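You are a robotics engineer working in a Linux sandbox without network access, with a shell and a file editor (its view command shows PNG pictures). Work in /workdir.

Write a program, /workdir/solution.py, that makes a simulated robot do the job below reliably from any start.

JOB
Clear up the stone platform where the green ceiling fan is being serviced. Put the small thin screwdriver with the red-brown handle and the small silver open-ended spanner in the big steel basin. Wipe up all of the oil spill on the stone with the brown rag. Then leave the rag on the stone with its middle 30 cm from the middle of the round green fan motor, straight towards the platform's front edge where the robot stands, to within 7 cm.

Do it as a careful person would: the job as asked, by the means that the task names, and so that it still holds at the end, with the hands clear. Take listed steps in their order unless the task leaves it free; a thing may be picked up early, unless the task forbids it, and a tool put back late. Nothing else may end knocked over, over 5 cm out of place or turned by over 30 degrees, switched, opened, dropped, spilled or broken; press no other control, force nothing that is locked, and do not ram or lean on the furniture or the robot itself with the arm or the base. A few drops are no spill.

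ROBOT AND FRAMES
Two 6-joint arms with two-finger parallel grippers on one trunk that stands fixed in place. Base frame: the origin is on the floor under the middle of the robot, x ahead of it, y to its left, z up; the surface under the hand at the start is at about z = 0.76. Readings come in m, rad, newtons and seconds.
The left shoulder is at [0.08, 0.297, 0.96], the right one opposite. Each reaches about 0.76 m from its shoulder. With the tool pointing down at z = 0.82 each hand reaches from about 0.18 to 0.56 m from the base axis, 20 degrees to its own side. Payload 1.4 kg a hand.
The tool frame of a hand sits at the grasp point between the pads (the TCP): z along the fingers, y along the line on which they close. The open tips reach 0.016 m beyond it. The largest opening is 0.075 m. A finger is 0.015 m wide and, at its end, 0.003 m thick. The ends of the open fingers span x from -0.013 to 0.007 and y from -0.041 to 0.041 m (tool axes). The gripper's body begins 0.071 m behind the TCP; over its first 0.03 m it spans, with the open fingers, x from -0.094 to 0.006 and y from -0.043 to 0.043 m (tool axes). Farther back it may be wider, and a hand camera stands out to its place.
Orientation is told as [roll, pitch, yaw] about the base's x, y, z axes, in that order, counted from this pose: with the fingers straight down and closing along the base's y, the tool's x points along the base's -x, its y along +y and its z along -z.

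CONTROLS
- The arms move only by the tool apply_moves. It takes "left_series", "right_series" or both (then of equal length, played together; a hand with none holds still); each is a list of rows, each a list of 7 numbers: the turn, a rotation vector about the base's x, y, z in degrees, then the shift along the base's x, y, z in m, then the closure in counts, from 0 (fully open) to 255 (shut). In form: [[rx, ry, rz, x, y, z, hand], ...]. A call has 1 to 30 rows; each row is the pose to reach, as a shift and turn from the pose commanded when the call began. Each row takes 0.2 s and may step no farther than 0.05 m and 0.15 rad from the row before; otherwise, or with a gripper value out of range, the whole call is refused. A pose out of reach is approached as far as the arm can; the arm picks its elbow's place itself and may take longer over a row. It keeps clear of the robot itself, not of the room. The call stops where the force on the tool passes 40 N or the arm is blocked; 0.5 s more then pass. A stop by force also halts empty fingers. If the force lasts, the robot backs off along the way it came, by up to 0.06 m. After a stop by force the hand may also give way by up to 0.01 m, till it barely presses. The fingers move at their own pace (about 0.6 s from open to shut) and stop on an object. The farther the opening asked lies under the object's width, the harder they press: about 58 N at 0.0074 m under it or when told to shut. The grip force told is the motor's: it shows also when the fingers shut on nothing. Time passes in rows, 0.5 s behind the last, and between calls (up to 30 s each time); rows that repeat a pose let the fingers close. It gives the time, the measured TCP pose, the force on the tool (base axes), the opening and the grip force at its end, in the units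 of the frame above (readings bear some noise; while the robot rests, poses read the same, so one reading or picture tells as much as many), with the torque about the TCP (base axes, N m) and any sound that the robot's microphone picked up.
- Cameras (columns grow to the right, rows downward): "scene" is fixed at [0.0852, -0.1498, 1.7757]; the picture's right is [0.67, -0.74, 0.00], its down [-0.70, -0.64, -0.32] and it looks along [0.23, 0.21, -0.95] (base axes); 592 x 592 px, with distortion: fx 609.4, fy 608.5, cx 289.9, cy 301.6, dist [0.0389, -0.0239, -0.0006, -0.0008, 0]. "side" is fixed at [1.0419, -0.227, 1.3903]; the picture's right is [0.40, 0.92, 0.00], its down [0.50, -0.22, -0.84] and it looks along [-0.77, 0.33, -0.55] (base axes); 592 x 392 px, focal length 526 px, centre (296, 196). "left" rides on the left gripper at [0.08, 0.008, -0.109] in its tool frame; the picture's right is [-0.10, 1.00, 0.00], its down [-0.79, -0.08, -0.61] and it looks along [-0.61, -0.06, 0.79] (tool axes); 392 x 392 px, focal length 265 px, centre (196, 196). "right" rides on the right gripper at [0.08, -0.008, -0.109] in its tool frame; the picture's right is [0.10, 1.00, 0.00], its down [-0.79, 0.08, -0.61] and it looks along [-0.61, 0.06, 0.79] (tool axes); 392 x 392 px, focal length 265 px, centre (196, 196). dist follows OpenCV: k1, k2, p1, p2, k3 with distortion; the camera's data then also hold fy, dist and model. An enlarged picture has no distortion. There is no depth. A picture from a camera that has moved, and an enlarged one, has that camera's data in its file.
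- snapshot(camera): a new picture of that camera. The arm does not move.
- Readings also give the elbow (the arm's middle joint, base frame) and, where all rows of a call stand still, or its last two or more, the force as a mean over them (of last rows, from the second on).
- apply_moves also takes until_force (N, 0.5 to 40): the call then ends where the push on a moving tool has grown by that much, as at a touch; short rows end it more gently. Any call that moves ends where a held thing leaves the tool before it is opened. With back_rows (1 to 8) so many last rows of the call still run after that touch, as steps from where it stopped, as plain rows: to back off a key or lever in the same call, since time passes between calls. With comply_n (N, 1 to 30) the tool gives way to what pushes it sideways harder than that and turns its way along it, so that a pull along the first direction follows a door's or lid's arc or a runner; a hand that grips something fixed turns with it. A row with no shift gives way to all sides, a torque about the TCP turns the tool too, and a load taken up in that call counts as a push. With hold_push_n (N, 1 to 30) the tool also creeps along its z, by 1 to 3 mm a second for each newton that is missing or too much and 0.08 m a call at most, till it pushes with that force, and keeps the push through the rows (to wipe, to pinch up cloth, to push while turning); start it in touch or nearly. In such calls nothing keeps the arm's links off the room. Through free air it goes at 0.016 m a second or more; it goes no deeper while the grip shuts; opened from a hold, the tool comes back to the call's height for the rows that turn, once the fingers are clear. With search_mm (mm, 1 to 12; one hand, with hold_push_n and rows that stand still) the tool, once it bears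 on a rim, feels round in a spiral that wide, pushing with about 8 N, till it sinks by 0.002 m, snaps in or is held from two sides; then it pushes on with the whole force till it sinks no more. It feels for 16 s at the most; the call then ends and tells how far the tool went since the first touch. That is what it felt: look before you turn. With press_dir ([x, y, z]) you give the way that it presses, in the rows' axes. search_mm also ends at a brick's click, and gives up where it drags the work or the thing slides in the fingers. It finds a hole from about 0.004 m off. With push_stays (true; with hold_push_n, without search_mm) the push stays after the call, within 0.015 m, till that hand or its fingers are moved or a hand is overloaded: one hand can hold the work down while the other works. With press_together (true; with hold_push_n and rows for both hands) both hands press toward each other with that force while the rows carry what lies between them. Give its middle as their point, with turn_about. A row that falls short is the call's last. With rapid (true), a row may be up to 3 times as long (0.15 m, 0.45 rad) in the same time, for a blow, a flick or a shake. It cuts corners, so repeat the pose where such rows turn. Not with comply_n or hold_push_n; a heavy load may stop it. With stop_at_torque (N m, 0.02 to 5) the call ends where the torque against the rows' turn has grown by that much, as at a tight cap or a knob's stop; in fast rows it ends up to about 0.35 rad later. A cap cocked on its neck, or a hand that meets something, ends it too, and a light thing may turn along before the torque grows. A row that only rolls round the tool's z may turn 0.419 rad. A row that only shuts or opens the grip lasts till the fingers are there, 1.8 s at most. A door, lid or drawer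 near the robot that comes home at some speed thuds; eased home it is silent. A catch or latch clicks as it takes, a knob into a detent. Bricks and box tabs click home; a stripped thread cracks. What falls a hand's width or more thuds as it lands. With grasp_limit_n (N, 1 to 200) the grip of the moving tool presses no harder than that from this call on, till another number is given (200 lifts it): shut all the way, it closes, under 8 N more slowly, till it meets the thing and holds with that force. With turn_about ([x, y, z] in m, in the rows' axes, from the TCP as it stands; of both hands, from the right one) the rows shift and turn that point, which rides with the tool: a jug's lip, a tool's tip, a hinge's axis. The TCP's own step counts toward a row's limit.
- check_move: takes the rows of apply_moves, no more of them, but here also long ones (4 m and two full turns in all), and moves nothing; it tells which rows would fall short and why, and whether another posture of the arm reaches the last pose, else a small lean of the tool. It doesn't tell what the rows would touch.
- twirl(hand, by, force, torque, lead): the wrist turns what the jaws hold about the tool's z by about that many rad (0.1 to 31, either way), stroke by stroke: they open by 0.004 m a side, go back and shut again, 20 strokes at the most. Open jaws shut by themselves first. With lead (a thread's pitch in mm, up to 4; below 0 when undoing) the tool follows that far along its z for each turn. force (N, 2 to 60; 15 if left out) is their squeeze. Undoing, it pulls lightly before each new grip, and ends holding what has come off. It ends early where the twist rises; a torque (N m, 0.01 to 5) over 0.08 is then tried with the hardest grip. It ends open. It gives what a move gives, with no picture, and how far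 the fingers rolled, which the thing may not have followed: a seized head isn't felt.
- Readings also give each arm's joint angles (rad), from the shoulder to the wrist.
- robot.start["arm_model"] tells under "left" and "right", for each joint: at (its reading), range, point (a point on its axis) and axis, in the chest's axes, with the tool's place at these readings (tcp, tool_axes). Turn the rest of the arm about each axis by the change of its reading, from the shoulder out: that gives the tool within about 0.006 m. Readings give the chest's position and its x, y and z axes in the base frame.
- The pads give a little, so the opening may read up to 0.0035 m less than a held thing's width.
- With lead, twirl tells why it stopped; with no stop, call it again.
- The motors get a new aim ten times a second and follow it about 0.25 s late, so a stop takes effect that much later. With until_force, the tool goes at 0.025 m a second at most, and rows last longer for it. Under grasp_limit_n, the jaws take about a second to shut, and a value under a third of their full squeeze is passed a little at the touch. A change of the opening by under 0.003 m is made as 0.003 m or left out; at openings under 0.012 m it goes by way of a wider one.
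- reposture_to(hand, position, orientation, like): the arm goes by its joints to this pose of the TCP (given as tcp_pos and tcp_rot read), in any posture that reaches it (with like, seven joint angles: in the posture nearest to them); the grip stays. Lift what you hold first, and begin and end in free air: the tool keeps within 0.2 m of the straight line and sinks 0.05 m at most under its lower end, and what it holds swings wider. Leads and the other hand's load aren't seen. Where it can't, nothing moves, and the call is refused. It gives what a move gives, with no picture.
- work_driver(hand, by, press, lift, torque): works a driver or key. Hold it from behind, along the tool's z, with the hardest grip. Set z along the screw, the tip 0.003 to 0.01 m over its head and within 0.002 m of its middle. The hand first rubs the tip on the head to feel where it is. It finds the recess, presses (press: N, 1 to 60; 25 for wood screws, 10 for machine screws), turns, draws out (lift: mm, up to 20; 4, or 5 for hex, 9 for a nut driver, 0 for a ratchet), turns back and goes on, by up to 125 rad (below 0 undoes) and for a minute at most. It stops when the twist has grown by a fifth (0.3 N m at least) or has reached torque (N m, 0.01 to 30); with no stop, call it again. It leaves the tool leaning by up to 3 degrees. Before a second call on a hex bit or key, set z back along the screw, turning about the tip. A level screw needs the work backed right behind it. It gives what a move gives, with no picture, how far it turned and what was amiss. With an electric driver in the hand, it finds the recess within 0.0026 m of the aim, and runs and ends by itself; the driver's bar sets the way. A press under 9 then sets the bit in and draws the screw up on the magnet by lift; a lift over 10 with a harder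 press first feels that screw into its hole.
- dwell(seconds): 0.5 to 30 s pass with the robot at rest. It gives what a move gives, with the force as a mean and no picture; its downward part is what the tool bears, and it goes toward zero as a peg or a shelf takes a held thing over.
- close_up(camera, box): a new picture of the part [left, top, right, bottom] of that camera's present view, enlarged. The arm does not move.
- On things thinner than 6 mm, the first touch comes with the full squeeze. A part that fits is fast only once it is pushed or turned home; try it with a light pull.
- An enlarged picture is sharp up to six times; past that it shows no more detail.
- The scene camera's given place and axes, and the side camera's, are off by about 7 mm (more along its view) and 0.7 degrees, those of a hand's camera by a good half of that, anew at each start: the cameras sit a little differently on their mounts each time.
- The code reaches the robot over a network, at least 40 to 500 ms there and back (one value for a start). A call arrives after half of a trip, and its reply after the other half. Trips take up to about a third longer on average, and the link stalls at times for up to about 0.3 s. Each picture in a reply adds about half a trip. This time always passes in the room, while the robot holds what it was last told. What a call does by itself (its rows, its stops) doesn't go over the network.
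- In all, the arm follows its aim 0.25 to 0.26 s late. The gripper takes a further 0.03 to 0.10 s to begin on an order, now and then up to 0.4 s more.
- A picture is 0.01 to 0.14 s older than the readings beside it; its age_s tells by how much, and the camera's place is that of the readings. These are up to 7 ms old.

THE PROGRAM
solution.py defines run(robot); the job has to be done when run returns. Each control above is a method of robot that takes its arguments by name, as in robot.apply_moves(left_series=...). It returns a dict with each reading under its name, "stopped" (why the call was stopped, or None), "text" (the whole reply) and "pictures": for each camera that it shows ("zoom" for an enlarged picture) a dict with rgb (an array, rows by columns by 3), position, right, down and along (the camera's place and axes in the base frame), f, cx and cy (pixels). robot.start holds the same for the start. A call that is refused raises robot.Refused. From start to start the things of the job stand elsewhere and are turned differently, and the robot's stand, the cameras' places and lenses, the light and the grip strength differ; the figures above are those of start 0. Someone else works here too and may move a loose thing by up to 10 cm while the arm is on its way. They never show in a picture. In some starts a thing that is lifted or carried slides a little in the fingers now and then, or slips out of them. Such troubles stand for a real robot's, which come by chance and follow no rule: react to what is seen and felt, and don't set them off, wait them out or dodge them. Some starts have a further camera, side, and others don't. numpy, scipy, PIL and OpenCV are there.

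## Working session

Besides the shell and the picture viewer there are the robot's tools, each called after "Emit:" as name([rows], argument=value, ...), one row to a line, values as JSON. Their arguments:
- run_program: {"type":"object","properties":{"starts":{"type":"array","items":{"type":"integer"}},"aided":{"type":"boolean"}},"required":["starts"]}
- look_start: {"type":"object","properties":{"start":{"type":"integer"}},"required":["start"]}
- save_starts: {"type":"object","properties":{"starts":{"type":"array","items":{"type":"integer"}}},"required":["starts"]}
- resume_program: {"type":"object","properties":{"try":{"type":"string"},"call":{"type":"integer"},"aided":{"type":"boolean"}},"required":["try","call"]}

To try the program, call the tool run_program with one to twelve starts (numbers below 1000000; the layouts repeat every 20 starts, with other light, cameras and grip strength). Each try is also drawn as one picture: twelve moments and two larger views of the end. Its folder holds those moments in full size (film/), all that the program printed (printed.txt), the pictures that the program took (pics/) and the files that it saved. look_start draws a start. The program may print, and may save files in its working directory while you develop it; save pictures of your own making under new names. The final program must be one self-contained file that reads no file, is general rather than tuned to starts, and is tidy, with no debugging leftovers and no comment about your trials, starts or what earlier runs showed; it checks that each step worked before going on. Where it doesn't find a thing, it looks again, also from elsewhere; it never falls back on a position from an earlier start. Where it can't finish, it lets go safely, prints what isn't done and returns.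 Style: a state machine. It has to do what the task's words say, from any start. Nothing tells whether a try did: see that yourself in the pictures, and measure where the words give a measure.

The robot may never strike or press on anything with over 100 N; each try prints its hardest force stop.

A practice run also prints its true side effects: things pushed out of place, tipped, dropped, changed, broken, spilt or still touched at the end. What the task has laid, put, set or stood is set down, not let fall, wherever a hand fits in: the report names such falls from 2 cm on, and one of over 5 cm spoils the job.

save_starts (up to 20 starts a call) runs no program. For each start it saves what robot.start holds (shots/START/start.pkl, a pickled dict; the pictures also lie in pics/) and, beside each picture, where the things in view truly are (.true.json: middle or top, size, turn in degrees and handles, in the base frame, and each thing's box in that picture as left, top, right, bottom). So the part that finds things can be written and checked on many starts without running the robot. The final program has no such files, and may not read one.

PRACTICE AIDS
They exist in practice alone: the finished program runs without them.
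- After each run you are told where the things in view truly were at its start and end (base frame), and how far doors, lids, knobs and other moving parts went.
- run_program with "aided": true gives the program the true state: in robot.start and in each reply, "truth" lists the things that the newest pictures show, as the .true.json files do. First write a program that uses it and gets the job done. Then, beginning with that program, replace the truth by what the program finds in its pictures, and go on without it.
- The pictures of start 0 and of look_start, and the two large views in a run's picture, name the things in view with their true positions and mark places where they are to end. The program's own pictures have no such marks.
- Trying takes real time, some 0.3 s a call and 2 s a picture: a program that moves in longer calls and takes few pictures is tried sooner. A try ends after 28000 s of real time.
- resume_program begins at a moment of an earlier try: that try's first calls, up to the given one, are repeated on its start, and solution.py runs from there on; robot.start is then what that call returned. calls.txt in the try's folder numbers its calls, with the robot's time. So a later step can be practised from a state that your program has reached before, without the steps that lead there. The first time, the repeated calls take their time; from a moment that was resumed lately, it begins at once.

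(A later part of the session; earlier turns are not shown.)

```bash
cd /workdir && wc -l dev/a_see.py dev/b_move.py dev/c_job.py && cat dev/build.sh && cat dev/a_see.py
```

```text
  343 dev/a_see.py
  389 dev/b_move.py
  373 dev/c_job.py
 1105 total
cd /workdir
if [ "$1" = final ]; then cat dev/a_see.py dev/b_move.py dev/c_job.py > solution.py; else cat dev/a_see.py dev/b_move.py dev/c_job.py dev/d_trace.py > solution.py; fi
cat dev/a_see.py dev/b_move.py dev/c_job.py > dev/sol.py
"""Clear up the stone platform: two tools into the basin, wipe up the oil, lay the rag down.

Things are located on a top-down map drawn from the scene camera. Pictures of the hand cameras
are fitted to that map by the stone's speckles, which also tells where the hands truly are.
"""
from collections import Counter, namedtuple

import cv2
import numpy as np
from scipy.spatial.distance import cdist
from scipy.spatial.transform import Rotation

# Heights and sizes in metres, in the base frame.
STONE = 0.76
AREA = (np.array([0.14, -0.50]), np.array([1.10, 0.80]))
SHELF_EDGE, SHELF_TOP = 0.16, 0.866
RIM_Z, RIM_RADII = STONE + 0.075, (0.105, 0.114)
FLOOR_Z, FLOOR_RADIUS = STONE + 0.004, 0.083
MOTOR_Z, MOTOR_RADIUS = STONE + 0.035, 0.09
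TOOL_Z, RAG_Z = STONE + 0.004, STONE + 0.015
SCREWDRIVER_REACH, SPANNER_REACH = 0.074, 0.061
SPANNER_SPAN, SPANNER_WIDTH, SPANNER_HEAD_RADII = 0.0994, 0.0104, (0.012, 0.013, 0.014)
RAG_FROM_MOTOR = np.array([-0.30, 0.0])

# Ranges of Lab hue (degrees) and chroma, and the greatest lightness, with the stone balanced to grey.
Colour = namedtuple("Colour", "hues chromas lightness")
HANDLE_COLOUR = Colour((18, 52), (10, 46), 100)
RAG_COLOUR = Colour((48, 72), (14, 48), 100)
OIL_COLOUR = Colour((95, 150), (3.2, 20), 55)
MOTOR_COLOUR = Colour((92, 200), (2.2, 16), 55)

SCREWDRIVER, SPANNER, OIL, RAG = "screwdriver", "spanner", "oil", "rag"

# A tool lies along angle and extends, either way, by at most reach from the spot where it is gripped.
Tool = namedtuple("Tool", "spot angle reach")


def unit(angle):
    return np.array([np.cos(angle), np.sin(angle)])


def direction(way):
    return np.arctan2(way[1], way[0])


def distance(a, b):
    return float(np.linalg.norm(np.asarray(a)[:2] - np.asarray(b)[:2]))


# ---------------------------------------------------------------- seeing

def project(picture, points):
    """Pixel column and row of base-frame points; NaN for points behind the camera."""
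    ray = np.asarray(points) - picture["position"]
    depth = ray @ picture["along"]
    depth = np.where(depth > 0.02, depth, np.nan)
    return (picture["cx"] + picture["f"] * (ray @ picture["right"]) / depth,
            picture["cy"] + picture["f"] * (ray @ picture["down"]) / depth)


def between(values, low, high):
    return (values > low) & (values < high)


def disc(size):
    return cv2.getStructuringElement(cv2.MORPH_ELLIPSE, (size, size))


def blobs(mask, bridge):
    """The largest connected parts of a mask, gaps of some pixels bridged and specks left out."""
    closed = cv2.morphologyEx(mask.astype(np.uint8), cv2.MORPH_CLOSE, disc(bridge))
    _, labels, stats, _ = cv2.connectedComponentsWithStats(closed)
    for index in 1 + np.argsort(-stats[1:, cv2.CC_STAT_AREA])[:25]:
        if stats[index, cv2.CC_STAT_AREA] > 20:
            yield labels == index


class Map:
    """Pictures redrawn as seen from straight above, on the level plane at height z."""

    def __init__(self, pictures, area, z=STONE, pixel=0.001):
        low, high = area
        self.pixel = pixel
        x, y = np.meshgrid(np.arange(low[0], high[0], pixel), np.arange(low[1], high[1], pixel))
        self.grid = np.dstack([x, y])
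        points = np.dstack([x, y, np.full_like(x, z)])
        self.rgb = np.zeros(x.shape + (3,), np.uint8)
        self.seen = np.zeros(x.shape, bool)
        for picture in pictures:
            u, v = (np.nan_to_num(c, nan=-9.0).astype(np.float32) for c in project(picture, points))
            rows, columns = picture["rgb"].shape[:2]
            inside = between(u, -1, columns + 1) & between(v, -1, rows + 1)
            warped = cv2.remap(picture["rgb"], u - 0.5, v - 0.5, cv2.INTER_LINEAR,
                               borderMode=cv2.BORDER_REPLICATE)
            self.rgb[inside] = warped[inside]
            self.seen |= inside
        self.inner = cv2.erode(self.seen.astype(np.uint8), disc(9), borderValue=0) > 0

    def within(self, centre, radius):
        return np.linalg.norm(self.grid - centre, axis=2) < radius

    def peak(self, score):
        cell = np.unravel_index(np.argmax(score), score.shape)
        return float(score[cell]), self.grid[cell]

    def grey(self, blur):
        grey = cv2.cvtColor(self.rgb, cv2.COLOR_RGB2GRAY).astype(np.float32)
        return cv2.GaussianBlur(grey, (0, 0), blur)

    def lab(self, blur=1.0):
        """Lab colours, balanced so that the stone is a neutral dark grey."""
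        rgb = self.rgb.astype(np.float32)
        dull = self.seen & (np.ptp(rgb, axis=2) < 0.35 * rgb.max(axis=2))
        stone = np.median(rgb[dull], axis=0) if dull.any() else np.full(3, 84.0, np.float32)
        rgb[~self.seen] = stone
        lab = cv2.cvtColor(np.clip(rgb * (0.33 / stone), 0, 1), cv2.COLOR_RGB2Lab)
        return cv2.split(cv2.GaussianBlur(lab, (0, 0), blur))

    def coloured(self, colour, blur=1.0):
        light, a, b = self.lab(blur)
        hue, chroma = np.degrees(np.arctan2(b, a)), np.hypot(a, b)
        return between(hue, *colour.hues) & between(chroma, *colour.chromas) & (light <= colour.lightness)

    def vivid_green(self):
        return (self.lab()[1] < -14) & self.inner

    def edges(self):
        """Edge directions as double-angle vectors, so that light and dark edges count alike."""
        grey = self.grey(0.9)
        gx, gy = (cv2.Scharr(grey, -1, *order) / 32 for order in ((1, 0), (0, 1)))
        weight = self.inner / (gx * gx + gy * gy + 6)
        return np.dstack([(gx * gx - gy * gy) * weight, 2 * gx * gy * weight]).astype(np.float32)

    def trace(self, field, points, values):
        """Mean of field times values over an outline, for the outline's origin at every pixel."""
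        cells = np.round(points / self.pixel).astype(int)
        half = np.abs(cells).max()
        stencil = np.zeros((2 * half + 1, 2 * half + 1, values.shape[1]), np.float32)
        np.add.at(stencil, (cells[:, 1] + half, cells[:, 0] + half), values / len(cells))
        padded = cv2.copyMakeBorder(field, half, half, half, half, cv2.BORDER_CONSTANT)
        return cv2.matchTemplate(padded, stencil, cv2.TM_CCORR)

    def share(self, mask, points):
        return self.trace(mask.astype(np.float32), points, np.ones((len(points), 1)))

    def match_circle(self, edges, radius):
        """How well the edges follow a circle round each pixel: 1 at best, about 0 on bare stone."""
        angles = np.radians(np.arange(0, 360, 0.5))
        points = radius * unit(angles).T
        return self.trace(edges, points, unit(2 * angles).T) / np.maximum(self.share(self.inner, points), 0.6)

    def match_bar(self, edges, start, end, width):
        """How well the edges follow both sides of a straight bar."""
        angle = direction(end - start)
        line, aside = np.linspace(start, end, 60), unit(angle + np.pi / 2)
        scores = []
        for shift in np.arange(-0.0015, 0.0016, 0.0005):
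            sides = np.array([line + (shift + side * width / 2) * aside for side in (-1, 1)])
            cells = ((sides - self.grid[0, 0]) / self.pixel).astype(np.float32)
            scores.append(-np.mean(cv2.remap(edges, cells, None, cv2.INTER_LINEAR) @ unit(2 * angle)))
        return max(scores)


def around(centre, half):
    return centre - half, centre + half


def find_basin(pictures, area=AREA):
    """The middle of the basin, by the inner and outer edge of its rim."""
    view = Map(pictures, area, RIM_Z, 0.002)
    edges = view.edges()
    score, centre = view.peak(np.minimum(*(view.match_circle(edges, r) for r in RIM_RADII)))
    return centre if score > 0.5 else None


def find_basin_floor(picture, near):
    """The middle of the basin's floor as a hand above it sees it."""
    view = Map([picture], around(near, 0.17), FLOOR_Z, 0.002)
    edges = view.edges()
    scores = [view.match_circle(edges, FLOOR_RADIUS * scale) for scale in np.arange(0.92, 1.09, 0.02)]
    score, centre = view.peak(np.max(scores, axis=0) * view.within(near, 0.06))
    return centre if score > 0.45 else None


def find_motor(pictures, other_things, area=AREA):
    """The middle of the fan motor: a dull green disc with a bare hub and no green round it."""
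    view = Map(pictures, area, MOTOR_Z, 0.002)
    green = view.coloured(MOTOR_COLOUR, 1.5)
    circle = unit(np.radians(np.arange(0, 360, 2))).T
    inside, outside = (np.vstack([(MOTOR_RADIUS + step) * circle for step in steps])
                       for steps in ((-0.03, -0.02, -0.012, -0.006), (0.008, 0.014, 0.02)))
    fill = view.share(green, inside) - 1.5 * view.share(green, outside)
    fill /= np.maximum(view.share(view.inner, inside), 0.7)
    hub_near = cv2.erode(view.share(green, 0.008 * circle), disc(31)) < 0.5
    dull = view.share(view.vivid_green(), np.vstack([r * circle for r in (0.01, 0.02, 0.03, 0.04)])) < 0.05
    likely = (fill > 0.35) & hub_near & dull
    for thing in other_things:
        likely &= ~view.within(thing, 0.15)
    score, centre = view.peak(view.match_circle(view.edges(), MOTOR_RADIUS) * likely)
    return centre if score > 0.36 else None


def find_rag(pictures, area=AREA):
    """The middle of the brown rag, if all of it is in view."""
    view = Map(pictures, area, RAG_Z, 0.002)
    brown = cv2.morphologyEx(view.coloured(RAG_COLOUR).astype(np.uint8), cv2.MORPH_OPEN, disc(5))
    for blob in blobs(brown, 7):
        if 0.004 < blob.sum() * view.pixel ** 2 < 0.06 and (blob & ~view.inner).sum() < 40:
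            return view.grid[blob].mean(axis=0)
    return None


def rag_covers(picture, spot):
    view = Map([picture], around(spot, 0.2), RAG_Z, 0.002)
    return view.coloured(RAG_COLOUR)[view.within(spot, 0.025)].mean() > 0.4


def oil_stain(view):
    return view.coloured(OIL_COLOUR, 0.002 / view.pixel) & view.inner


def find_oil(pictures, other_things, area=AREA):
    """Points that outline the spill: an olive patch, wholly in view, that is none of the other things."""
    view = Map(pictures, area, STONE, 0.002)
    rim = cv2.erode(view.seen.astype(np.uint8), disc(15), borderValue=0) == 0
    light, vivid_green, stain = view.lab()[0], view.vivid_green(), oil_stain(view)
    for blob in blobs(stain, 7):
        points = view.grid[blob]
        middle = points.mean(axis=0)
        width, length = sorted(cv2.minAreaRect(points.astype(np.float32))[1])
        sized = len(points) * view.pixel ** 2 > 0.0005 and width > 0.025 and length < 0.14
        apart = all(distance(middle, thing) > 0.12 for thing in other_things)
        murky = np.median(light[blob]) < 44 and not (vivid_green & view.within(middle, 0.06)).any()
        if sized and apart and murky and not (blob & rim).any():
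            return view.grid[stain & view.within(middle, 0.08)]  # glare may cut the patch in parts
    return None


def find_residue(pictures, spill):
    """Points at and round the spill's place that are still oily."""
    middle = spill.mean(axis=0)
    radius = np.linalg.norm(spill - middle, axis=1).max() + 0.05
    view = Map(pictures, around(middle, radius + 0.02))
    return view.grid[oil_stain(view) & view.within(middle, radius)]


def find_screwdriver(pictures, area=AREA):
    """The small screwdriver, by the colour and size of its handle, which has to be wholly in view."""
    view = Map(pictures, area, TOOL_Z)
    for blob in blobs(view.coloured(HANDLE_COLOUR), 5):
        points = view.grid[blob]
        middle = points.mean(axis=0)
        axes = np.linalg.svd(points - middle, full_matrices=False)[2]
        low, high = np.percentile((points - middle) @ axes.T, (1, 99), axis=0)
        length, width = high - low
        filled = len(points) * view.pixel ** 2 > 0.6 * length * width
        if 0.052 < length < 0.082 and 0.005 < width < 0.017 and filled and view.inner[blob].all():
            return Tool(middle + axes[0] * (low[0] + high[0]) / 2, direction(axes[0]), SCREWDRIVER_REACH)
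    return None


def find_spanner(pictures, area=AREA):
    """The small spanner: two round heads with a shank between. Near a known place less evidence will do."""
    view = Map(pictures, area, TOOL_Z)
    edges = view.edges()
    roundness = np.max([view.match_circle(edges, radius) for radius in SPANNER_HEAD_RADII], axis=0)
    peaks = (roundness > 0.25) & (roundness == cv2.dilate(roundness, disc(7)))
    heads, marks = view.grid[peaks], roundness[peaks]
    best, found = 0.74 if area is AREA else 0.6, None
    for i, j in np.argwhere(np.triu(np.abs(cdist(heads, heads) - SPANNER_SPAN) < 0.004)):
        middle, way, score = (heads[i] + heads[j]) / 2, heads[j] - heads[i], 0.75 * (marks[i] + marks[j])
        if score > best:
            score = min(score, view.match_bar(edges, middle - way / 3, middle + way / 3, SPANNER_WIDTH))
        if score > best:
            best, found = score, Tool(middle, direction(way), SPANNER_REACH)
    return found


TOOL_FINDERS = {SCREWDRIVER: find_screwdriver, SPANNER: find_spanner}


def camera_axes(picture):
    return np.array([picture["right"], picture["down"], picture["along"]])


def with_camera(picture, position, axes):
    return dict(picture, position=position, right=axes[0], down=axes[1], along=axes[2])


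class Speckles:
    """The pattern of the stone on the scene camera's map."""

    def __init__(self, pictures):
        (near, right), (far, left) = AREA
        borders = np.linspace(right, left, 5)
        strips = [self.features(Map(pictures, ((near, low - 0.005), (far, high + 0.005))))
                  for low, high in zip(borders, borders[1:])]
        self.places, self.marks = (np.vstack(parts) for parts in zip(*strips))

    @staticmethod
    def features(view):
        relief = view.grey(1.0) - view.grey(6.0)
        relief /= np.sqrt(cv2.GaussianBlur(relief * relief, (0, 0), 12) + 9)
        image = np.clip(128 + 45 * relief, 0, 255).astype(np.uint8)
        points, marks = cv2.SIFT_create(contrastThreshold=0.03).detectAndCompute(image, view.inner.astype(np.uint8))
        places = view.grid[0, 0] + view.pixel * np.array([point.pt for point in points]).reshape(-1, 2)
        return places, marks if points else np.empty((0, 128), np.float32)

    def pairs(self, picture):
        """Places of the same speckles: as the picture puts them, and on the map."""
        sight = picture["along"] - 0.35 * picture["down"]
        middle = picture["position"] + sight * (STONE - picture["position"][2]) / min(sight[2], -0.7)
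        half = np.clip(0.9 * np.linalg.norm(middle - picture["position"]), 0.15, 0.3)
        places, marks = self.features(Map([picture], around(middle[:2], half)))
        near = np.flatnonzero(np.abs(self.places - middle[:2]).max(axis=1) < half + 0.05)
        if len(places) < 2 or len(near) < 2:
            return np.empty((0, 2)), np.empty((0, 2))
        allowed = np.vstack([cdist(part, self.places[near]) < 0.08 for part in np.array_split(places, 40)])
        matches = cv2.BFMatcher().knnMatch(marks, self.marks[near], 2, mask=allowed.view(np.uint8))
        good = [m[0] for m in matches if len(m) == 2 and m[0].distance < 0.85 * m[1].distance]
        return places[[m.queryIdx for m in good]], self.places[near[[m.trainIdx for m in good]]]

    def fit(self, picture):
        """The picture with its camera's pose fitted to the map, or None if no fit is convincing."""
        seen, mapped = self.pairs(picture)
        if len(seen) < 30:
            return None
        _, agree = cv2.findHomography(seen * 1000, mapped * 1000, cv2.RANSAC, 1.5, maxIters=5000)
        if agree is None or agree.sum() < 30:
            return None
        seen, mapped = (np.insert(points[agree.ravel() > 0], 2, STONE, axis=1) for points in (seen, mapped))
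        pixels = np.column_stack(project(picture, seen))
        lens = np.array([[picture["f"], 0, picture["cx"]], [0, picture["f"], picture["cy"]], [0, 0, 1]])
        given = camera_axes(picture)
        turned, shifted = cv2.solvePnPRefineLM(mapped, pixels, lens, None,
                                               Rotation.from_matrix(given).as_rotvec().reshape(3, 1),
                                               (-given @ picture["position"]).reshape(3, 1))
        axes = Rotation.from_rotvec(turned.ravel()).as_matrix()
        fitted = with_camera(picture, -axes.T @ shifted.ravel(), axes)
        misfit = np.linalg.norm(np.column_stack(project(fitted, mapped)) - pixels, axis=1).mean()
        plausible = (Rotation.from_matrix(axes.T @ given).magnitude() < 0.2
                     and np.linalg.norm(fitted["position"] - picture["position"]) < 0.06)
        return fitted if misfit < 1.0 and plausible else None
```

View /workdir/dev/v.png

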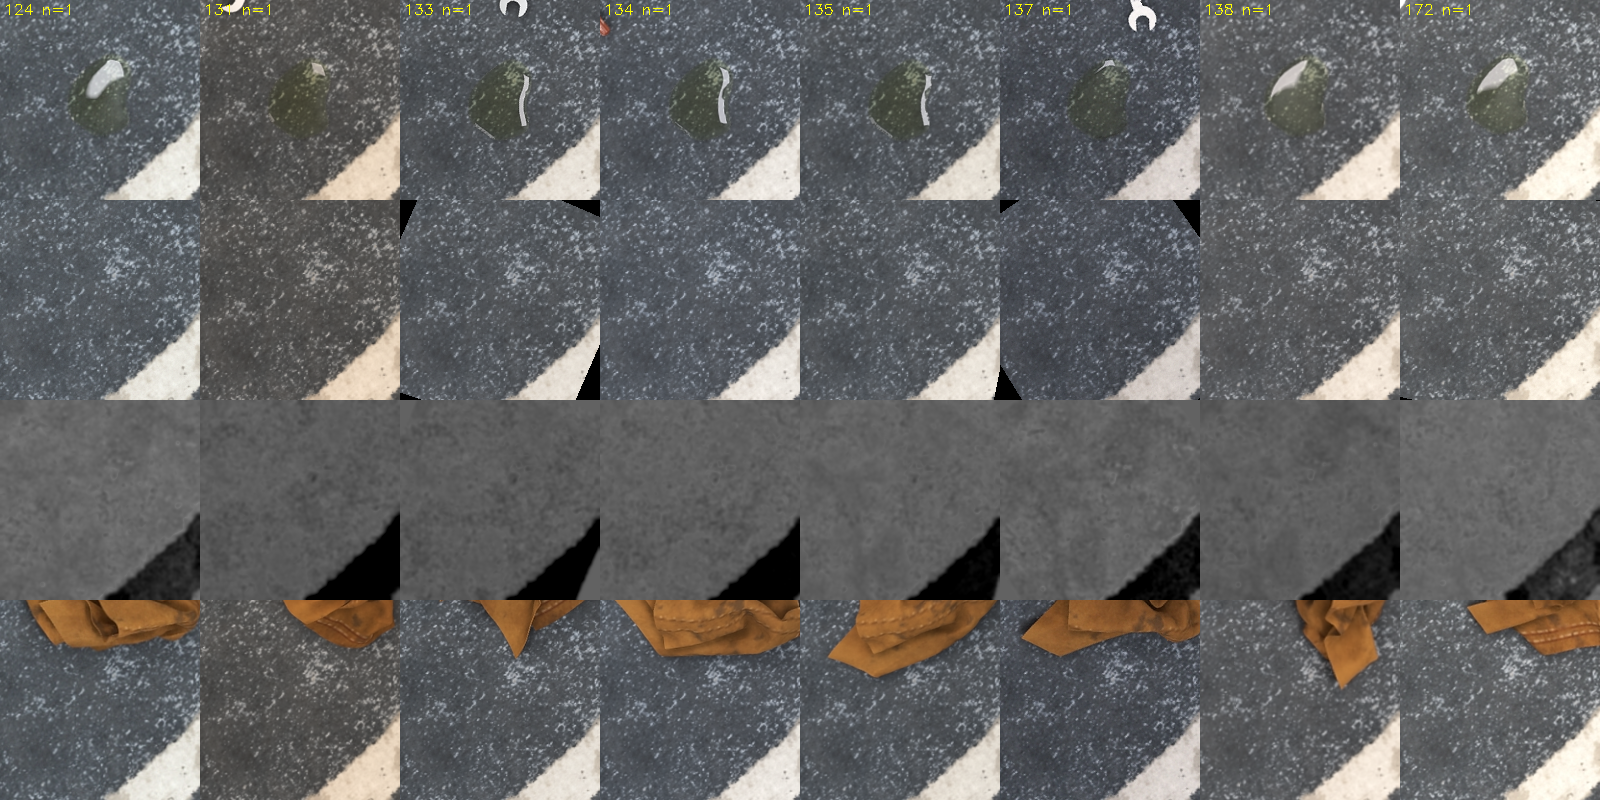

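```bash
cd /workdir && cat dev/b_move.py
```

```text
# ---------------------------------------------------------------- moving

X, Y, Z = np.eye(3)
DOWN = np.diag([-1.0, 1.0, -1.0])
FINGERTIPS = np.array([-0.003, 0.0, 0.016])
HAND_CAMERA = np.array([0.08, 0.0, -0.109])
FULL_OPENING, TOOL_OPENING, RELEASE_OPENING = 0.075, 0.036, 0.024
LIGHT_GRIP, FULL_GRIP = 5, 200
CARRY_Z = 0.905
HOVER, LOW_HOVER = 0.10, 0.035
TILTS = np.radians(np.arange(-24, 45, 4))


class Interrupted(Exception):
    """A move or a step did not end as planned."""


def turn(axis, angle):
    return Rotation.from_rotvec(np.multiply.outer(angle, axis)).as_matrix()


def attitude(heading, tilt, lean=0.0):
    """Tool axes with the fingers tilted towards the heading and closing across it."""
    return turn(Z, heading) @ turn(X, lean) @ turn(Y, -tilt) @ DOWN


def turn_between(start, end):
    return Rotation.from_matrix(end @ start.T).as_rotvec()


def shares(rows):
    """Equal steps up to 1, more than that many."""
    return np.linspace(0, 1, int(rows) + 2)[1:]


class Kinematics:
    """One arm's joint angles in closed form: azimuth, upper arm, elbow and three at the wrist."""

    def __init__(self, start, side):
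        model = start["arm_model"][side]
        used = np.linalg.norm(model["axis"], axis=1) > 0.5
        chest = np.array(start["chest position"])
        points, axes = np.array(model["point"])[used] + chest, np.array(model["axis"])[used]
        tcp, tool = np.array(model["tcp"]) + chest, np.array(model["tool_axes"]).T
        wrist = points[5] + axes[5] * np.dot(points[4] - points[5], axes[5])
        self.base = points[0, :2]
        self.shoulder = np.array([distance(points[1], self.base), points[1, 2]])
        self.upper, self.fore, self.neck = np.linalg.norm(np.diff([*points[1:4], wrist], axis=0), axis=1)
        self.wrist = tool.T @ (wrist - tcp)
        now = self.angles(tcp, tool)
        frame = turn(Z, now[0])
        ideal = [Z, frame @ Y, frame @ Y, frame @ Y, frame @ turn(Y, now[1:4].sum()) @ X, -tool[:, 2]]
        sense = np.sign(np.sum(axes * ideal, axis=1))
        play = np.array(model["range"])[used] - np.array(model["at"])[used, None]
        self.lowest, self.highest = np.sort(now[:, None] + sense[:, None] * play, axis=1).T
        self.lowest[2] = max(self.lowest[2], 0.15)

    def angles(self, position, axes):
        x, y, z = (position + axes @ self.wrist - [*self.base, self.shoulder[1]]).T
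        azimuth = np.arctan2(y, x)
        pitch, sway, roll = Rotation.from_matrix(turn(Z, -azimuth) @ axes @ DOWN).as_euler("YXZ").T
        out = np.hypot(x, y) - self.shoulder[0] + self.neck * np.sin(pitch)
        up = z + self.neck * np.cos(pitch)
        cosine = (out ** 2 + up ** 2 - self.upper ** 2 - self.fore ** 2) / (2 * self.upper * self.fore)
        elbow = np.arccos(np.clip(cosine, -1, 1))
        upper = np.arctan2(out, up) - np.arctan2(self.fore * np.sin(elbow), self.upper + self.fore * np.cos(elbow))
        return np.array([azimuth, upper, elbow, pitch - upper - elbow, sway, roll]).T

    def pose(self, angles):
        azimuth, upper, elbow, wrist, sway, roll = angles
        slopes = np.cumsum([upper, elbow, wrist])
        lengths = np.array([self.upper, self.fore, -self.neck])
        out, up = self.shoulder + [lengths @ np.sin(slopes), lengths @ np.cos(slopes)]
        axes = turn(Z, azimuth) @ Rotation.from_euler("YXZ", [slopes[2], sway, roll]).as_matrix() @ DOWN
        return np.append(self.base + out * unit(azimuth), up) - axes @ self.wrist, axes

    def margin(self, position, axes):
        """The angle left to the nearest joint limit; below 0 where the pose is out of reach."""
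        angles = self.angles(position, axes)
        return np.minimum(angles - self.lowest, self.highest - angles).min(axis=-1)


class Arm:
    """Moves one hand to poses on the map, allowing for how far it truly is from its readings."""

    def __init__(self, robot, readings, side):
        self.robot, self.readings, self.side = robot, readings, side
        self.joints = Kinematics(robot.start, side)
        self.outward = 1 if side == "left" else -1
        self.shift, self.twist = np.zeros(3), np.eye(3)
        self.opening = FULL_OPENING

    def reading(self):
        rotation = Rotation.from_euler("xyz", self.readings[self.side + "_tcp_rot"])
        return np.array(self.readings[self.side + "_tcp_pos"]), rotation.as_matrix() @ DOWN

    def pose(self):
        position, axes = self.reading()
        return position + self.shift, self.twist @ axes

    def as_read(self, position, axes):
        return position - self.shift, self.twist.T @ axes

    def margin(self, position, axes):
        return self.joints.margin(*self.as_read(position, axes))

    def bearing(self, place):
        return direction(place[:2] - self.joints.base)

    def tips(self):
        position, axes = self.pose()
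        return position + axes @ FINGERTIPS

    def height_above(self, stance):
        return self.pose()[0][2] - stance.position[2]

    def width(self):
        return self.readings[self.side + "_grip_width"]

    def holds(self):
        return self.opening == 0 and self.width() > 0.0007

    def look(self, speckles):
        """A picture from the hand, placed on the map. Where it can be fitted, the hand's error is renewed."""
        self.readings.update(self.robot.dwell(seconds=0.5))
        picture = self.robot.snapshot(camera=self.side)["pictures"][self.side]
        position, _ = self.reading()
        to_camera = picture["position"] - position
        fitted = speckles.fit(picture)
        if fitted is not None:
            self.twist = Rotation.from_matrix(camera_axes(fitted).T @ camera_axes(picture)).as_matrix()
            self.shift = fitted["position"] - self.twist @ to_camera - position
        return with_camera(picture, position + self.shift + self.twist @ to_camera,
                           camera_axes(picture) @ self.twist.T)

    def play(self, poses, **options):
        """Runs through poses that are given as the arm reads them."""
        position, axes = self.reading()
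        closure = round(255 * (1 - self.opening / FULL_OPENING))
        for first in range(0, len(poses), 30):
            part = poses[first:first + 30]
            rows = [[*np.degrees(turn_between(axes, a)).tolist(), *(p - position).tolist(), closure] for p, a in part]
            self.readings.update(self.robot.apply_moves(**{self.side + "_series": rows}, **options))
            if self.readings["stopped"]:
                raise Interrupted(self.readings["stopped"])
            position, axes = part[-1]

    def go(self, position, axes, within=0.005):
        """A straight move, made up for until the soft joints have followed."""
        goal, goal_axes = self.as_read(position, axes)
        for _ in range(3):
            start, start_axes = self.reading()
            way, twist = goal - start, turn_between(start_axes, goal_axes)
            if np.linalg.norm(way) < within and np.linalg.norm(twist) < 8 * within:
                return
            rows = max(np.linalg.norm(way) / 0.025, np.linalg.norm(twist) / 0.12)
            self.play([(start + share * way, turn(twist, share) @ start_axes) for share in shares(rows)])
        if np.linalg.norm(goal - self.reading()[0]) > within + 0.015:
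            raise Interrupted(f"the {self.side} hand fell short")

    def rise(self, height=CARRY_Z):
        """Goes up to that height, drawing in only as far as the arm's reach demands."""
        position, axes = self.pose()
        if position[2] < height - 0.015:
            inward = -unit(self.bearing(position))
            goals = [np.append(position[:2] + step * inward, height) for step in np.arange(0, 0.16, 0.01)]
            self.go(next((g for g in goals if self.margin(g, axes) > 0.08), goals[0]), axes, 0.012)

    def swing(self, end):
        """Goes to these joint angles, above everything on the stone."""
        self.rise()
        start = self.joints.angles(*self.reading())
        floor = min(self.joints.pose(angles)[0][2] for angles in (start, end))
        for count in range(1, 120):
            poses = [self.joints.pose(angles) for angles in np.linspace(start, end, count + 1)]
            if all(np.linalg.norm(p - q) < 0.04 and np.linalg.norm(turn_between(a, b)) < 0.13
                   for (p, a), (q, b) in zip(poses, poses[1:])):
                break
        self.play([(np.append(p[:2], max(p[2], floor)), a) for p, a in poses[1:]])

    def travel(self, position, axes, speckles=None):
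        """Goes to a pose by way of the free air above it; given the speckles, it finds its place up there."""
        above = np.append(position[:2], max(position[2], CARRY_Z))
        self.swing(self.joints.angles(*self.as_read(above, axes)))
        if speckles is not None:
            self.look(speckles)
        self.go(position, axes, 0.01)

    def hover(self, stance, speckles=None):
        self.travel(stance.position - HOVER * stance.axes[:, 2], stance.axes, speckles)

    def touch_down(self, stance, height, force):
        self.go(stance.position + height * Z, stance.axes, 0.008)
        self.press(force, int(np.clip(height / 0.0025, 10, 30)))

    def set_down(self, stance, height):
        """Lowers what the hand holds. In a light grip, a thing that lands on one end turns flat between the pads."""
        self.touch_down(stance, height, 3)
        self.press(4, int(np.clip(8 + self.height_above(stance) / 0.003, 8, 30)), grasp_limit_n=LIGHT_GRIP)

    def release(self, opening):
        self.grip(opening, grasp_limit_n=FULL_GRIP)
        self.rise()

    def park(self):
        parked = np.array([0.9 * self.outward, 0.0, 1.5, -1.7, 0.0, 0.0])
        if np.abs(self.joints.angles(*self.reading()) - parked).max() > 0.15:
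            self.swing(parked)

    def step_aside(self, azimuth):
        """Carries what the hand holds out of the scene camera's way, keeping it above the stone."""
        self.swing(np.array([azimuth, 0.55, 1.1, -2.0, 0.0, 0.0]))

    def grip(self, opening, **options):
        self.opening = opening
        self.play([self.reading()] * 2, **options)

    def press(self, force, rows, **options):
        """Sinks until the fingertips bear on what is under them."""
        self.play([self.reading()] * rows, hold_push_n=force, press_dir=[0, 0, -1], **options)

    def rub(self, corners, force):
        """Slides through these places while pressing down, making up for how that bends the wrist outwards."""
        outward = unit(self.bearing(self.tips()))
        for start, end in zip([self.tips()[:2], *corners], corners):
            position, axes = self.reading()
            drift = outward * np.dot(self.tips()[:2] - start, outward)
            way = np.append(end - start - 0.6 * drift, 0)
            self.play([(position + share * way, axes) for share in shares(np.linalg.norm(way) / 0.022)],
                      hold_push_n=force, press_dir=[0, 0, -1])


# ---------------------------------------------------------------- planning

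Stance = namedtuple("Stance", "cost spot position axes heading tilt lean along")


def shifted(stance, way, up=0.0):
    return stance._replace(spot=stance.spot + way, position=stance.position + np.append(way, up))


def hand_outline(opening):
    """Points on the fingers, their linkage, the gripper's body and its camera, in tool axes."""
    half = opening / 2
    lines = [((-0.094, -0.045, -0.071), (-0.094, 0.045, -0.071)), ((0, 0, -0.115), (0.075, 0, -0.115))]
    for side in (-1, 1):
        lines += [((-0.02, side * (half + 0.004), 0), (-0.094, side * (half + 0.012), -0.062)),
                  ((0.007, side * (half + 0.004), 0), (0.007, side * (half + 0.008), -0.07)),
                  ((-0.005, side * (half + 0.008), 0), (-0.03, side * (half + 0.04), -0.06)),
                  ((-0.094, side * 0.045, -0.071), (0.006, side * 0.045, -0.071)),
                  ((0.088, side * 0.02, -0.102), (0.102, side * 0.02, -0.12))]
    return np.vstack([np.linspace(start, end, 5) for start, end in lines])


def gap_to_line(points, start, end):
    way = end - start
    share = np.clip((points - start) @ way / (way @ way), 0, 1)
    return np.linalg.norm(points - start - share[..., None] * way, axis=-1)


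def clearance(points, basin):
    """The least gap between each set of points and the robot's own shelf or the basin's wall."""
    shelf = np.maximum(points[..., 0] - SHELF_EDGE, points[..., 2] - SHELF_TOP) - 0.015
    if basin is None:
        return shelf.min(axis=-1)
    section = np.stack([np.linalg.norm(points[..., :2] - basin, axis=-1), points[..., 2]], axis=-1)
    wall = gap_to_line(section, np.array([FLOOR_RADIUS, STONE]), np.array([RIM_RADII[1], RIM_Z])) - 0.005
    return np.minimum(wall, shelf).min(axis=-1)


class Stances:
    """The ways of setting the fingertips down at or near a place, in arrays of equal length.

    The spots lie along and aside of lines through the place; the hand heads along them, give or take a skew.
    """

    def __init__(self, place, lines, along=(0.0,), aside=(0.0,), leans=(0.0,), skews=(0.0,)):
        grid = np.meshgrid(lines, along, aside, np.radians(leans), np.radians(skews), TILTS)
        line, self.along, self.aside, self.lean, self.skew, self.tilt = (values.ravel() for values in grid)
        self.spot = place + (self.along * unit(line) + self.aside * unit(line + np.pi / 2)).T
        self.heading = line + self.skew
        self.axes = attitude(self.heading, self.tilt, self.lean)
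        self.position = np.insert(self.spot, 2, STONE, axis=1) - self.axes @ FINGERTIPS

    def best(self, arm, basin, opening, offsets, cost):
        """The cheapest stance that stays in reach and clear at each offset from it, or None."""
        outline = hand_outline(opening) @ self.axes.transpose(0, 2, 1)
        poses = [self.position + offset for offset in offsets]
        margin = np.min([arm.margin(position, self.axes) for position in poses], axis=0)
        gap = np.min([clearance(outline + position[:, None], basin) for position in poses], axis=0)
        cost = cost + 60 * np.maximum(0, 0.4 - margin) + 3000 * np.maximum(0, 0.025 - gap)
        cost[(margin < 0.05) | (gap < 0.004)] = np.inf
        i = np.argmin(cost)
        if np.isinf(cost[i]):
            return None
        return Stance(cost[i], self.spot[i], self.position[i], self.axes[i],
                      self.heading[i], self.tilt[i], self.lean[i], self.along[i])

    def way_in(self):
        """Offsets along the way down to a stance: from carrying height, along the fingers."""
        back = -self.axes[:, :, 2]
        above = HOVER * back
        above[:, 2] = CARRY_Z - self.position[:, 2]
        return [above, HOVER * back, HOVER * back / 2, 0.05 * Z, -0.005 * Z]


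def off_shelf(tool):
    """The shift that draws all of a tool out from under the robot's shelf."""
    return max(0, SHELF_EDGE + 0.015 + tool.reach - tool.spot[0]) * X


def plan_pick(arm, tool, basin, failed, begun=None):
    """How this arm best takes a tool, shunning the headings that failed and keeping to a pick already begun."""
    ways = Stances(tool.spot, (tool.angle, tool.angle + np.pi), along=(-0.018, -0.009, 0, 0.009, 0.018),
                   leans=(-10, -5, 0, 5, 10), skews=(-30, -20, -10, 0, 10, 20, 30))
    cost = np.degrees(np.abs(ways.tilt) + 5 * np.abs(ways.lean) + 2 * np.abs(ways.skew)) + 500 * np.abs(ways.along)
    for heading in failed:
        cost += 30 * (np.cos(ways.heading - heading) > 0.9)
    if begun is not None:
        cost += 1000 * (np.cos(ways.heading - begun.heading) < 0.9)
    return ways.best(arm, basin, TOOL_OPENING, ways.way_in() + [off_shelf(tool)], cost)


def held_ends(tool, pick):
    """How far a tool may reach behind and ahead of the fingertips that took it."""
    return np.array([-tool.reach, tool.reach]) - pick.along


def headroom(pick, ends, tilt):
    """The extra height that a held tool needs when the hand tilts otherwise than it did in the pick."""
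    return np.maximum(0, np.multiply.outer(ends, np.sin(pick.tilt - tilt)).max(axis=0) - 0.012)


def plan_stow(arm, pick, ends, basin, taken):
    """How this arm best lays the held tool flat on the basin's floor, beside the lines in taken."""
    ways = Stances(basin, np.radians(np.arange(-180, 180, 15)), along=(-ends.mean(),),
                   aside=(-0.02, 0, 0.02), leans=(-16, -8, 0, 8, 16))
    slant = np.degrees(np.abs(ways.tilt - pick.tilt))
    cost = slant + 0.03 * slant ** 2 + 0.5 * np.degrees(np.abs(ways.lean - pick.lean)) + 5 * (ways.aside == 0)
    body = ways.spot[:, None] - basin + np.linspace(*ends, 9)[:, None] * unit(ways.heading).T[:, None]
    for start, end in taken:
        cost += 300 * np.maximum(0, 0.03 - gap_to_line(body, start, end)).mean(axis=1)
        cost += 500 * np.maximum(0, 0.03 - gap_to_line(ways.spot - basin, start, end))
    above = np.outer(CARRY_Z + headroom(pick, ends, ways.tilt) - ways.position[:, 2], Z)
    return ways.best(arm, basin, RELEASE_OPENING, [above, 0.04 * Z, -0.002 * Z], cost)


def plan_rag(arm, place, basin):
    """How this arm best takes or lays the rag there, or as near to there as it reaches."""
    ways = Stances(place, arm.bearing(place) + np.radians([-20, 0, 20]), along=np.arange(-0.07, 0.001, 0.005))
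    cost = np.degrees(np.abs(ways.tilt - 0.25) + 0.2 * np.abs(ways.heading - arm.bearing(place))) - 600 * ways.along
    return ways.best(arm, basin, FULL_OPENING, ways.way_in(), cost)


def wiping_path(arm, oily, advance=0.008, overshoot=0.05):
    """A zigzag across the arm's direction, out over the oily points and back, ending at their middle.

    The strokes overshoot, because friction makes the hand trail them.
    """
    bearing = arm.bearing(oily.mean(axis=0))
    frame = np.array([unit(bearing), unit(bearing + np.pi / 2)])
    (near, right), (far, left) = np.percentile(oily @ frame.T, (0, 100), axis=0)
    lanes = np.arange(near - 2 * advance, far + 2 * advance, advance)
    lanes = np.concatenate([lanes, lanes[-2::-1] - advance / 2])
    sides = np.resize([right - overshoot, left + overshoot], len(lanes))
    return np.vstack([np.column_stack([lanes, sides]) @ frame, oily.mean(axis=0)])


def plan_wipe(arm, path, basin):
    """A stance at the end of a path, in an attitude in which this arm can rub all along it."""
    middle = path[-1]
    ways = Stances(middle, arm.bearing(middle) + np.radians([-20, 0, 20]))
    cost = np.degrees(np.abs(ways.tilt - 0.1) + 0.2 * np.abs(ways.heading - arm.bearing(middle)))
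    corners = [np.append(corner - middle, 0) for corner in cv2.convexHull(path.astype(np.float32))[:, 0]]
    return ways.best(arm, basin, 0.0, ways.way_in() + corners, cost)


def vantage(arm, place, height=0.36):
    """A pose from which the hand camera looks at a place as steeply as the arm allows, or None."""
    heading = arm.bearing(place)
    for tilt in TILTS[TILTS > -0.1]:
        axes = attitude(heading, tilt)
        camera = np.append(place - height * np.tan(tilt + 0.33) * unit(heading), STONE + height)
        position = camera - axes @ HAND_CAMERA
        if arm.margin(position, axes) > 0.15:
            return position, axes
    return None
```

```bash
cd /workdir && cat dev/c_job.py
```

```text
# ---------------------------------------------------------------- the job

UNDONE = {SCREWDRIVER: "the screwdriver is not in the basin", SPANNER: "the spanner is not in the basin",
          OIL: "the oil is not all wiped up", RAG: "the rag does not lie 30 cm in front of the motor"}
MAX_TRIES, MAX_INTERRUPTIONS = 10, 20
LOOKOUTS = [np.array([x, y]) for x in (0.85, 0.58, 0.38) for y in (0.15, 0.5, -0.15)]


class Eyes:
    """Takes the pictures in which things are looked for."""

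    def __init__(self, robot, arms):
        self.robot, self.arms = robot, arms
        self.scene = robot.start["pictures"]["scene"]
        self.size = np.array(self.scene["rgb"].shape[1::-1])
        self.overview = self.speckles = None

    def scene_part(self, low, high):
        box = [int(value) for value in (*low, *high)]
        return self.robot.close_up(camera="scene", box=box)["pictures"]["zoom"]

    def mosaic(self):
        half = self.size // 2
        return [self.scene_part(half * corner, half * corner + half) for corner in ((0, 0), (0, 1), (1, 0), (1, 1))]

    def renew_overview(self):
        self.overview = self.mosaic()
        self.speckles = Speckles(self.overview)

    def through(self, arm):
        return arm.look(self.speckles)

    def look_at(self, place):
        """Pictures of a place: one from the nearest free hand, none if no hand can see it."""
        free = sorted((arm for arm in self.arms if not arm.holds()), key=lambda a: distance(a.joints.base, place))
        for arm in free:
            pose = vantage(arm, place)
            if pose is not None:
                make_room_for(arm, self.arms)
                arm.travel(*pose)
                return [self.through(arm)]
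        return []

    def look_closely(self, place, radius):
        """An enlarged scene picture of a place, or a hand's picture where that camera doesn't cover it."""
        ring = np.insert(place + radius * unit(np.arange(8) * np.pi / 4).T, 2, STONE, axis=1)
        pixels = np.column_stack(project(self.scene, ring))
        if not np.all((pixels > 0) & (pixels < self.size)):
            return self.look_at(place)
        half = min(np.ptp(pixels, axis=0).max(), self.size.min() / 2)
        middle = np.clip(pixels.mean(axis=0), half, self.size - half)
        return [self.scene_part(middle - half, middle + half)]

    def search(self, finder, *likely):
        """Looks for a thing in the overview, then with the hands: at the likely places, then all round."""
        found = finder(self.overview)
        for place in known(*likely, *LOOKOUTS):
            if found is None:
                found = finder(self.look_at(place))
        return found


def known(*places):
    return [place for place in places if place is not None]


def make_room_for(arm, arms):
    for other in arms:
        if other is not arm and not other.holds():
            other.park()


class Job:
    """The state machine: each state is a method that returns the next state, or None at the end."""

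    def __init__(self, robot):
        self.robot = robot
        readings = dict(robot.start)
        self.arms = [Arm(robot, readings, side) for side in ("left", "right")]
        self.eyes = Eyes(robot, self.arms)
        self.done, self.given_up, self.tries = set(), set(), Counter()
        self.basin = self.motor = self.rag = self.spill = self.oily = self.lost_at = None
        self.step = self.tool = self.arm = self.pick = self.stow = self.floor = None
        self.failed_picks, self.basin_contents = [], []

    def run(self):
        state, interruptions = self.survey, 0
        while state is not None:
            try:
                state = state()
            except (Interrupted, self.robot.Refused, ValueError, cv2.error) as trouble:
                print(f"{state.__name__} was interrupted: {trouble}")
                interruptions += 1
                if interruptions > MAX_INTERRUPTIONS + 2:
                    break
                state = self.recover if interruptions < MAX_INTERRUPTIONS else self.abandon
        undone = [text for step, text in UNDONE.items() if step not in self.done]
        print("Not done: " + "; ".join(undone) + "." if undone else "The job is done.")

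    def may_try(self):
        """Counts one more try at the present step, and gives the step up after too many."""
        self.tries[self.step] += 1
        if self.tries[self.step] > MAX_TRIES:
            self.given_up.add(self.step)
        return self.step not in self.given_up

    def survey(self):
        for arm in self.arms:
            arm.park()
        self.eyes.renew_overview()
        self.basin = self.eyes.search(find_basin, self.basin)
        return self.check_oil if self.basin is None else self.check_tools

    # The tools

    def check_tools(self):
        """Turns to the first tool that lies outside the basin."""
        for name, finder in TOOL_FINDERS.items():
            if name in self.given_up:
                continue
            tool = finder(self.eyes.overview)
            if tool is None and name not in self.done:
                tool = (finder(self.eyes.look_at(self.basin), around(self.basin, 0.2))
                        or self.eyes.search(finder, self.lost_at))
            farthest = 0.3 if name in self.done else np.inf
            if tool is not None and RIM_RADII[0] < distance(tool.spot, self.basin) < farthest:
                self.done.discard(name)
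                self.step, self.tool = name, tool
                return self.approach_tool
            (self.done if tool is not None or name in self.done else self.given_up).add(name)
        return self.check_oil

    def plan_tool(self, arm, begun=None):
        """The cost of picking and stowing the tool with this arm, and the stance to pick it in."""
        failed = [heading for other, heading in self.failed_picks if other is arm]
        pick = plan_pick(arm, self.tool, self.basin, failed, begun)
        stow = pick and plan_stow(arm, pick, held_ends(self.tool, pick), self.basin, self.basin_contents)
        return (pick.cost + stow.cost, pick) if stow else (np.inf, None)

    def see_tool_again(self):
        """Looks through the hand; tells how far the tool's ends are from where they were, or None."""
        before = self.tool
        seen = TOOL_FINDERS[self.step]([self.eyes.through(self.arm)], around(before.spot, 0.18))
        if seen is None:
            return None
        self.tool = seen
        return distance(seen.spot, before.spot) + seen.reach * abs(np.sin(seen.angle - before.angle))

    def approach_tool(self):
        plans = {arm: self.plan_tool(arm) for arm in self.arms}
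        self.arm = arm = min(self.arms, key=lambda a: plans[a][0])
        self.pick = plans[arm][1]
        if self.pick is None or not self.may_try():
            self.given_up.add(self.step)
            return self.survey
        make_room_for(arm, self.arms)
        arm.rise()
        arm.opening = TOOL_OPENING
        arm.hover(self.pick, self.eyes.speckles)
        moved = self.see_tool_again()
        if moved is None:
            return self.recover
        if moved > 0.03:
            return self.approach_tool
        revised = self.plan_tool(arm, self.pick)[1]
        if revised is None or np.cos(revised.heading - self.pick.heading) < 0.9:
            self.failed_picks.append((arm, self.pick.heading))
            return self.approach_tool
        self.pick = revised
        return self.pick_tool

    def pick_tool(self):
        arm, pick, planned = self.arm, self.pick, self.tool.spot
        high, low = (pick.position - back * pick.axes[:, 2] for back in (HOVER, LOW_HOVER))
        arm.go(high, pick.axes, 0.012)
        arm.go(low, pick.axes)
        moved = self.see_tool_again()
        if moved is None:
            arm.go(high, pick.axes, 0.012)
            moved = self.see_tool_again()
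        if moved is None:
            return self.recover
        if moved > 0.015:
            return self.approach_tool
        arm.go(pick.position + np.append(self.tool.spot - planned, 0.016 + 0.02 * abs(pick.lean)), pick.axes, 0.002)
        arm.press(3, 10)
        # Closing part way lets leaning fingertips sink further before they meet the flat tool.
        arm.grip(0.02)
        arm.press(4, 4)
        arm.grip(0)
        if not 0.004 < arm.width() < 0.016:
            arm.release(TOOL_OPENING)
            return self.recover
        if off_shelf(self.tool).any():
            self.pick = pick._replace(position=arm.pose()[0] + off_shelf(self.tool))
            arm.go(self.pick.position + 0.012 * Z, pick.axes, 0.008)
        arm.rise()
        return self.carry_tool

    def carry_tool(self):
        """Brings the tool over the basin. The hand sees little stone there, so it goes by the basin's floor."""
        arm, ends, self.floor = self.arm, held_ends(self.tool, self.pick), self.basin
        for _ in range(3):
            aim = self.floor
            stow = plan_stow(arm, self.pick, ends, aim, self.basin_contents)
            if stow is None or not arm.holds():
                return self.recover
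            arm.travel(np.append(stow.position[:2], CARRY_Z + headroom(self.pick, ends, stow.tilt)), stow.axes)
            self.floor = find_basin_floor(self.eyes.through(arm), aim)
            if self.floor is None:
                return self.find_basin_again
            if distance(self.floor, aim) < 0.02:
                break
        self.stow = shifted(stow, self.floor - aim)
        return self.stow_tool

    def stow_tool(self):
        arm, ends, stow = self.arm, held_ends(self.tool, self.pick), self.stow
        extra = headroom(self.pick, ends, stow.tilt)
        arm.go(np.append(stow.position[:2], RIM_Z + 0.03 + extra), stow.axes)
        floor = find_basin_floor(self.eyes.through(arm), self.floor)
        if floor is None:
            arm.rise(CARRY_Z + extra)
            return self.find_basin_again
        stow = shifted(stow, floor - self.floor, FLOOR_Z - STONE)
        arm.set_down(stow, 0.016 + extra)
        if not arm.holds() or arm.height_above(stow) > min(0.024 + 0.004 * self.tries[self.step], 0.04):
            arm.rise(CARRY_Z + extra)
            return self.recover
        arm.release(RELEASE_OPENING)
        self.basin_contents.append([stow.spot - floor + end * unit(stow.heading) for end in ends])
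        self.done.add(self.step)
        self.failed_picks = []
        return self.survey

    def find_basin_again(self):
        """With the tool in hand, steps aside so that the scene camera sees where the basin is now."""
        self.arm.step_aside(0.45 * self.arm.outward)
        basin = find_basin(self.eyes.mosaic())
        if basin is None or not self.may_try():
            return self.recover
        self.basin = basin
        return self.carry_tool

    # The oil and the rag

    def check_oil(self):
        motor = self.eyes.search(lambda pictures: find_motor(pictures, known(self.basin)), self.motor)
        self.motor = self.motor if motor is None else motor
        if self.spill is None and OIL not in self.given_up:
            things = known(self.basin, self.motor)
            self.spill = self.oily = self.eyes.search(lambda pictures: find_oil(pictures, things))
            if self.spill is None:
                self.given_up.add(OIL)
        self.rag = self.eyes.search(find_rag, self.lost_at, self.rag)
        if self.rag is None or OIL in self.done | self.given_up:
            return self.check_rag
        self.step = OIL
        return self.grip_rag

    def check_rag(self):
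        self.step = RAG
        if self.rag is None or self.motor is None:
            return self.finish
        miss = distance(self.rag, self.motor + RAG_FROM_MOTOR)
        if miss < min(0.03 + 0.008 * self.tries[RAG], 0.06):
            self.done.add(RAG)
        return self.finish if RAG in self.done | self.given_up else self.grip_rag

    def rag_cost(self, arm):
        """How hard it is for this arm to take the rag and do the present step with it."""
        take = plan_rag(arm, self.rag, self.basin)
        use = (plan_wipe(arm, wiping_path(arm, self.oily), self.basin) if self.step == OIL
               else plan_rag(arm, self.motor + RAG_FROM_MOTOR, self.basin))
        return (take.cost if take else np.inf) + (use.cost if use else 1000)

    def grip_rag(self):
        if not self.may_try():
            return self.check_rag
        self.arm = arm = min(self.arms, key=self.rag_cost)
        make_room_for(arm, self.arms)
        arm.opening = FULL_OPENING
        for back in (HOVER, HOVER / 2):
            self.pick = pick = plan_rag(arm, self.rag, self.basin)
            if pick is None:
                return self.survey
            (arm.travel if back == HOVER else arm.go)(pick.position - back * pick.axes[:, 2] + 0.02 * Z, pick.axes)
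            if not rag_covers(self.eyes.through(arm), pick.spot):
                return self.survey
        arm.touch_down(pick, 0.025, 4)
        arm.grip(0)
        arm.rise()
        if not arm.holds():
            return self.recover
        return self.wipe if self.step == OIL else self.lay_rag

    def wipe(self):
        arm, force = self.arm, min(5 + self.tries[OIL], 8)
        path = wiping_path(arm, self.oily)
        stance = plan_wipe(arm, path, self.basin)
        if stance is None:
            return self.lay_rag
        arm.hover(stance)
        if not arm.holds():
            return self.recover
        arm.touch_down(stance, 0.025, force)
        arm.rub(path, force)
        arm.rise()
        return self.inspect

    def inspect(self):
        """Holds the rag aside, still above the stone, and looks for what is left of the oil."""
        arm, middle = self.arm, self.spill.mean(axis=0)
        arm.step_aside(arm.bearing(middle) + 0.7 * arm.outward)
        pictures = self.eyes.look_closely(middle, 0.06)
        if not pictures or not arm.holds():
            return self.recover
        residue = find_residue(pictures, self.spill)
        if len(residue) == 0:
            self.done.add(OIL)
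            return self.lay_rag
        self.oily = residue
        # After every second round the rag is laid down, to be gripped afresh.
        return self.wipe if self.tries[OIL] % 2 and self.may_try() else self.lay_rag

    def lay_rag(self):
        arm = self.arm
        stance = None if self.motor is None else plan_rag(arm, self.motor + RAG_FROM_MOTOR, self.basin)
        if stance is None:
            return self.recover
        arm.hover(stance)
        arm.go(stance.position + 0.012 * Z, stance.axes, 0.008)
        arm.release(FULL_OPENING)
        self.rag = stance.spot
        return self.survey

    # Trouble and the end

    def recover(self):
        """Notes the failed try, sets what is still held down where it was taken, and frees the hand."""
        arm, pick = self.arm, self.pick
        self.arm = None
        if arm is not None and pick is not None:
            self.lost_at = arm.tips()[:2]
            if self.step in TOOL_FINDERS:
                self.failed_picks.append((arm, pick.heading))
        for arm in self.arms:
            if arm.holds():
                arm.hover(pick)
                arm.set_down(pick, 0.045)
            if arm.opening == 0:
                arm.release(TOOL_OPENING)
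        return self.survey

    def abandon(self):
        """Sets down what is held right where the hands are."""
        for arm in self.arms:
            if arm.holds():
                for _ in range(3):
                    arm.press(2, 30)
                arm.release(TOOL_OPENING)
        return self.finish

    def finish(self):
        for arm in self.arms:
            arm.park()
        return None


def run(robot):
    Job(robot).run()
```

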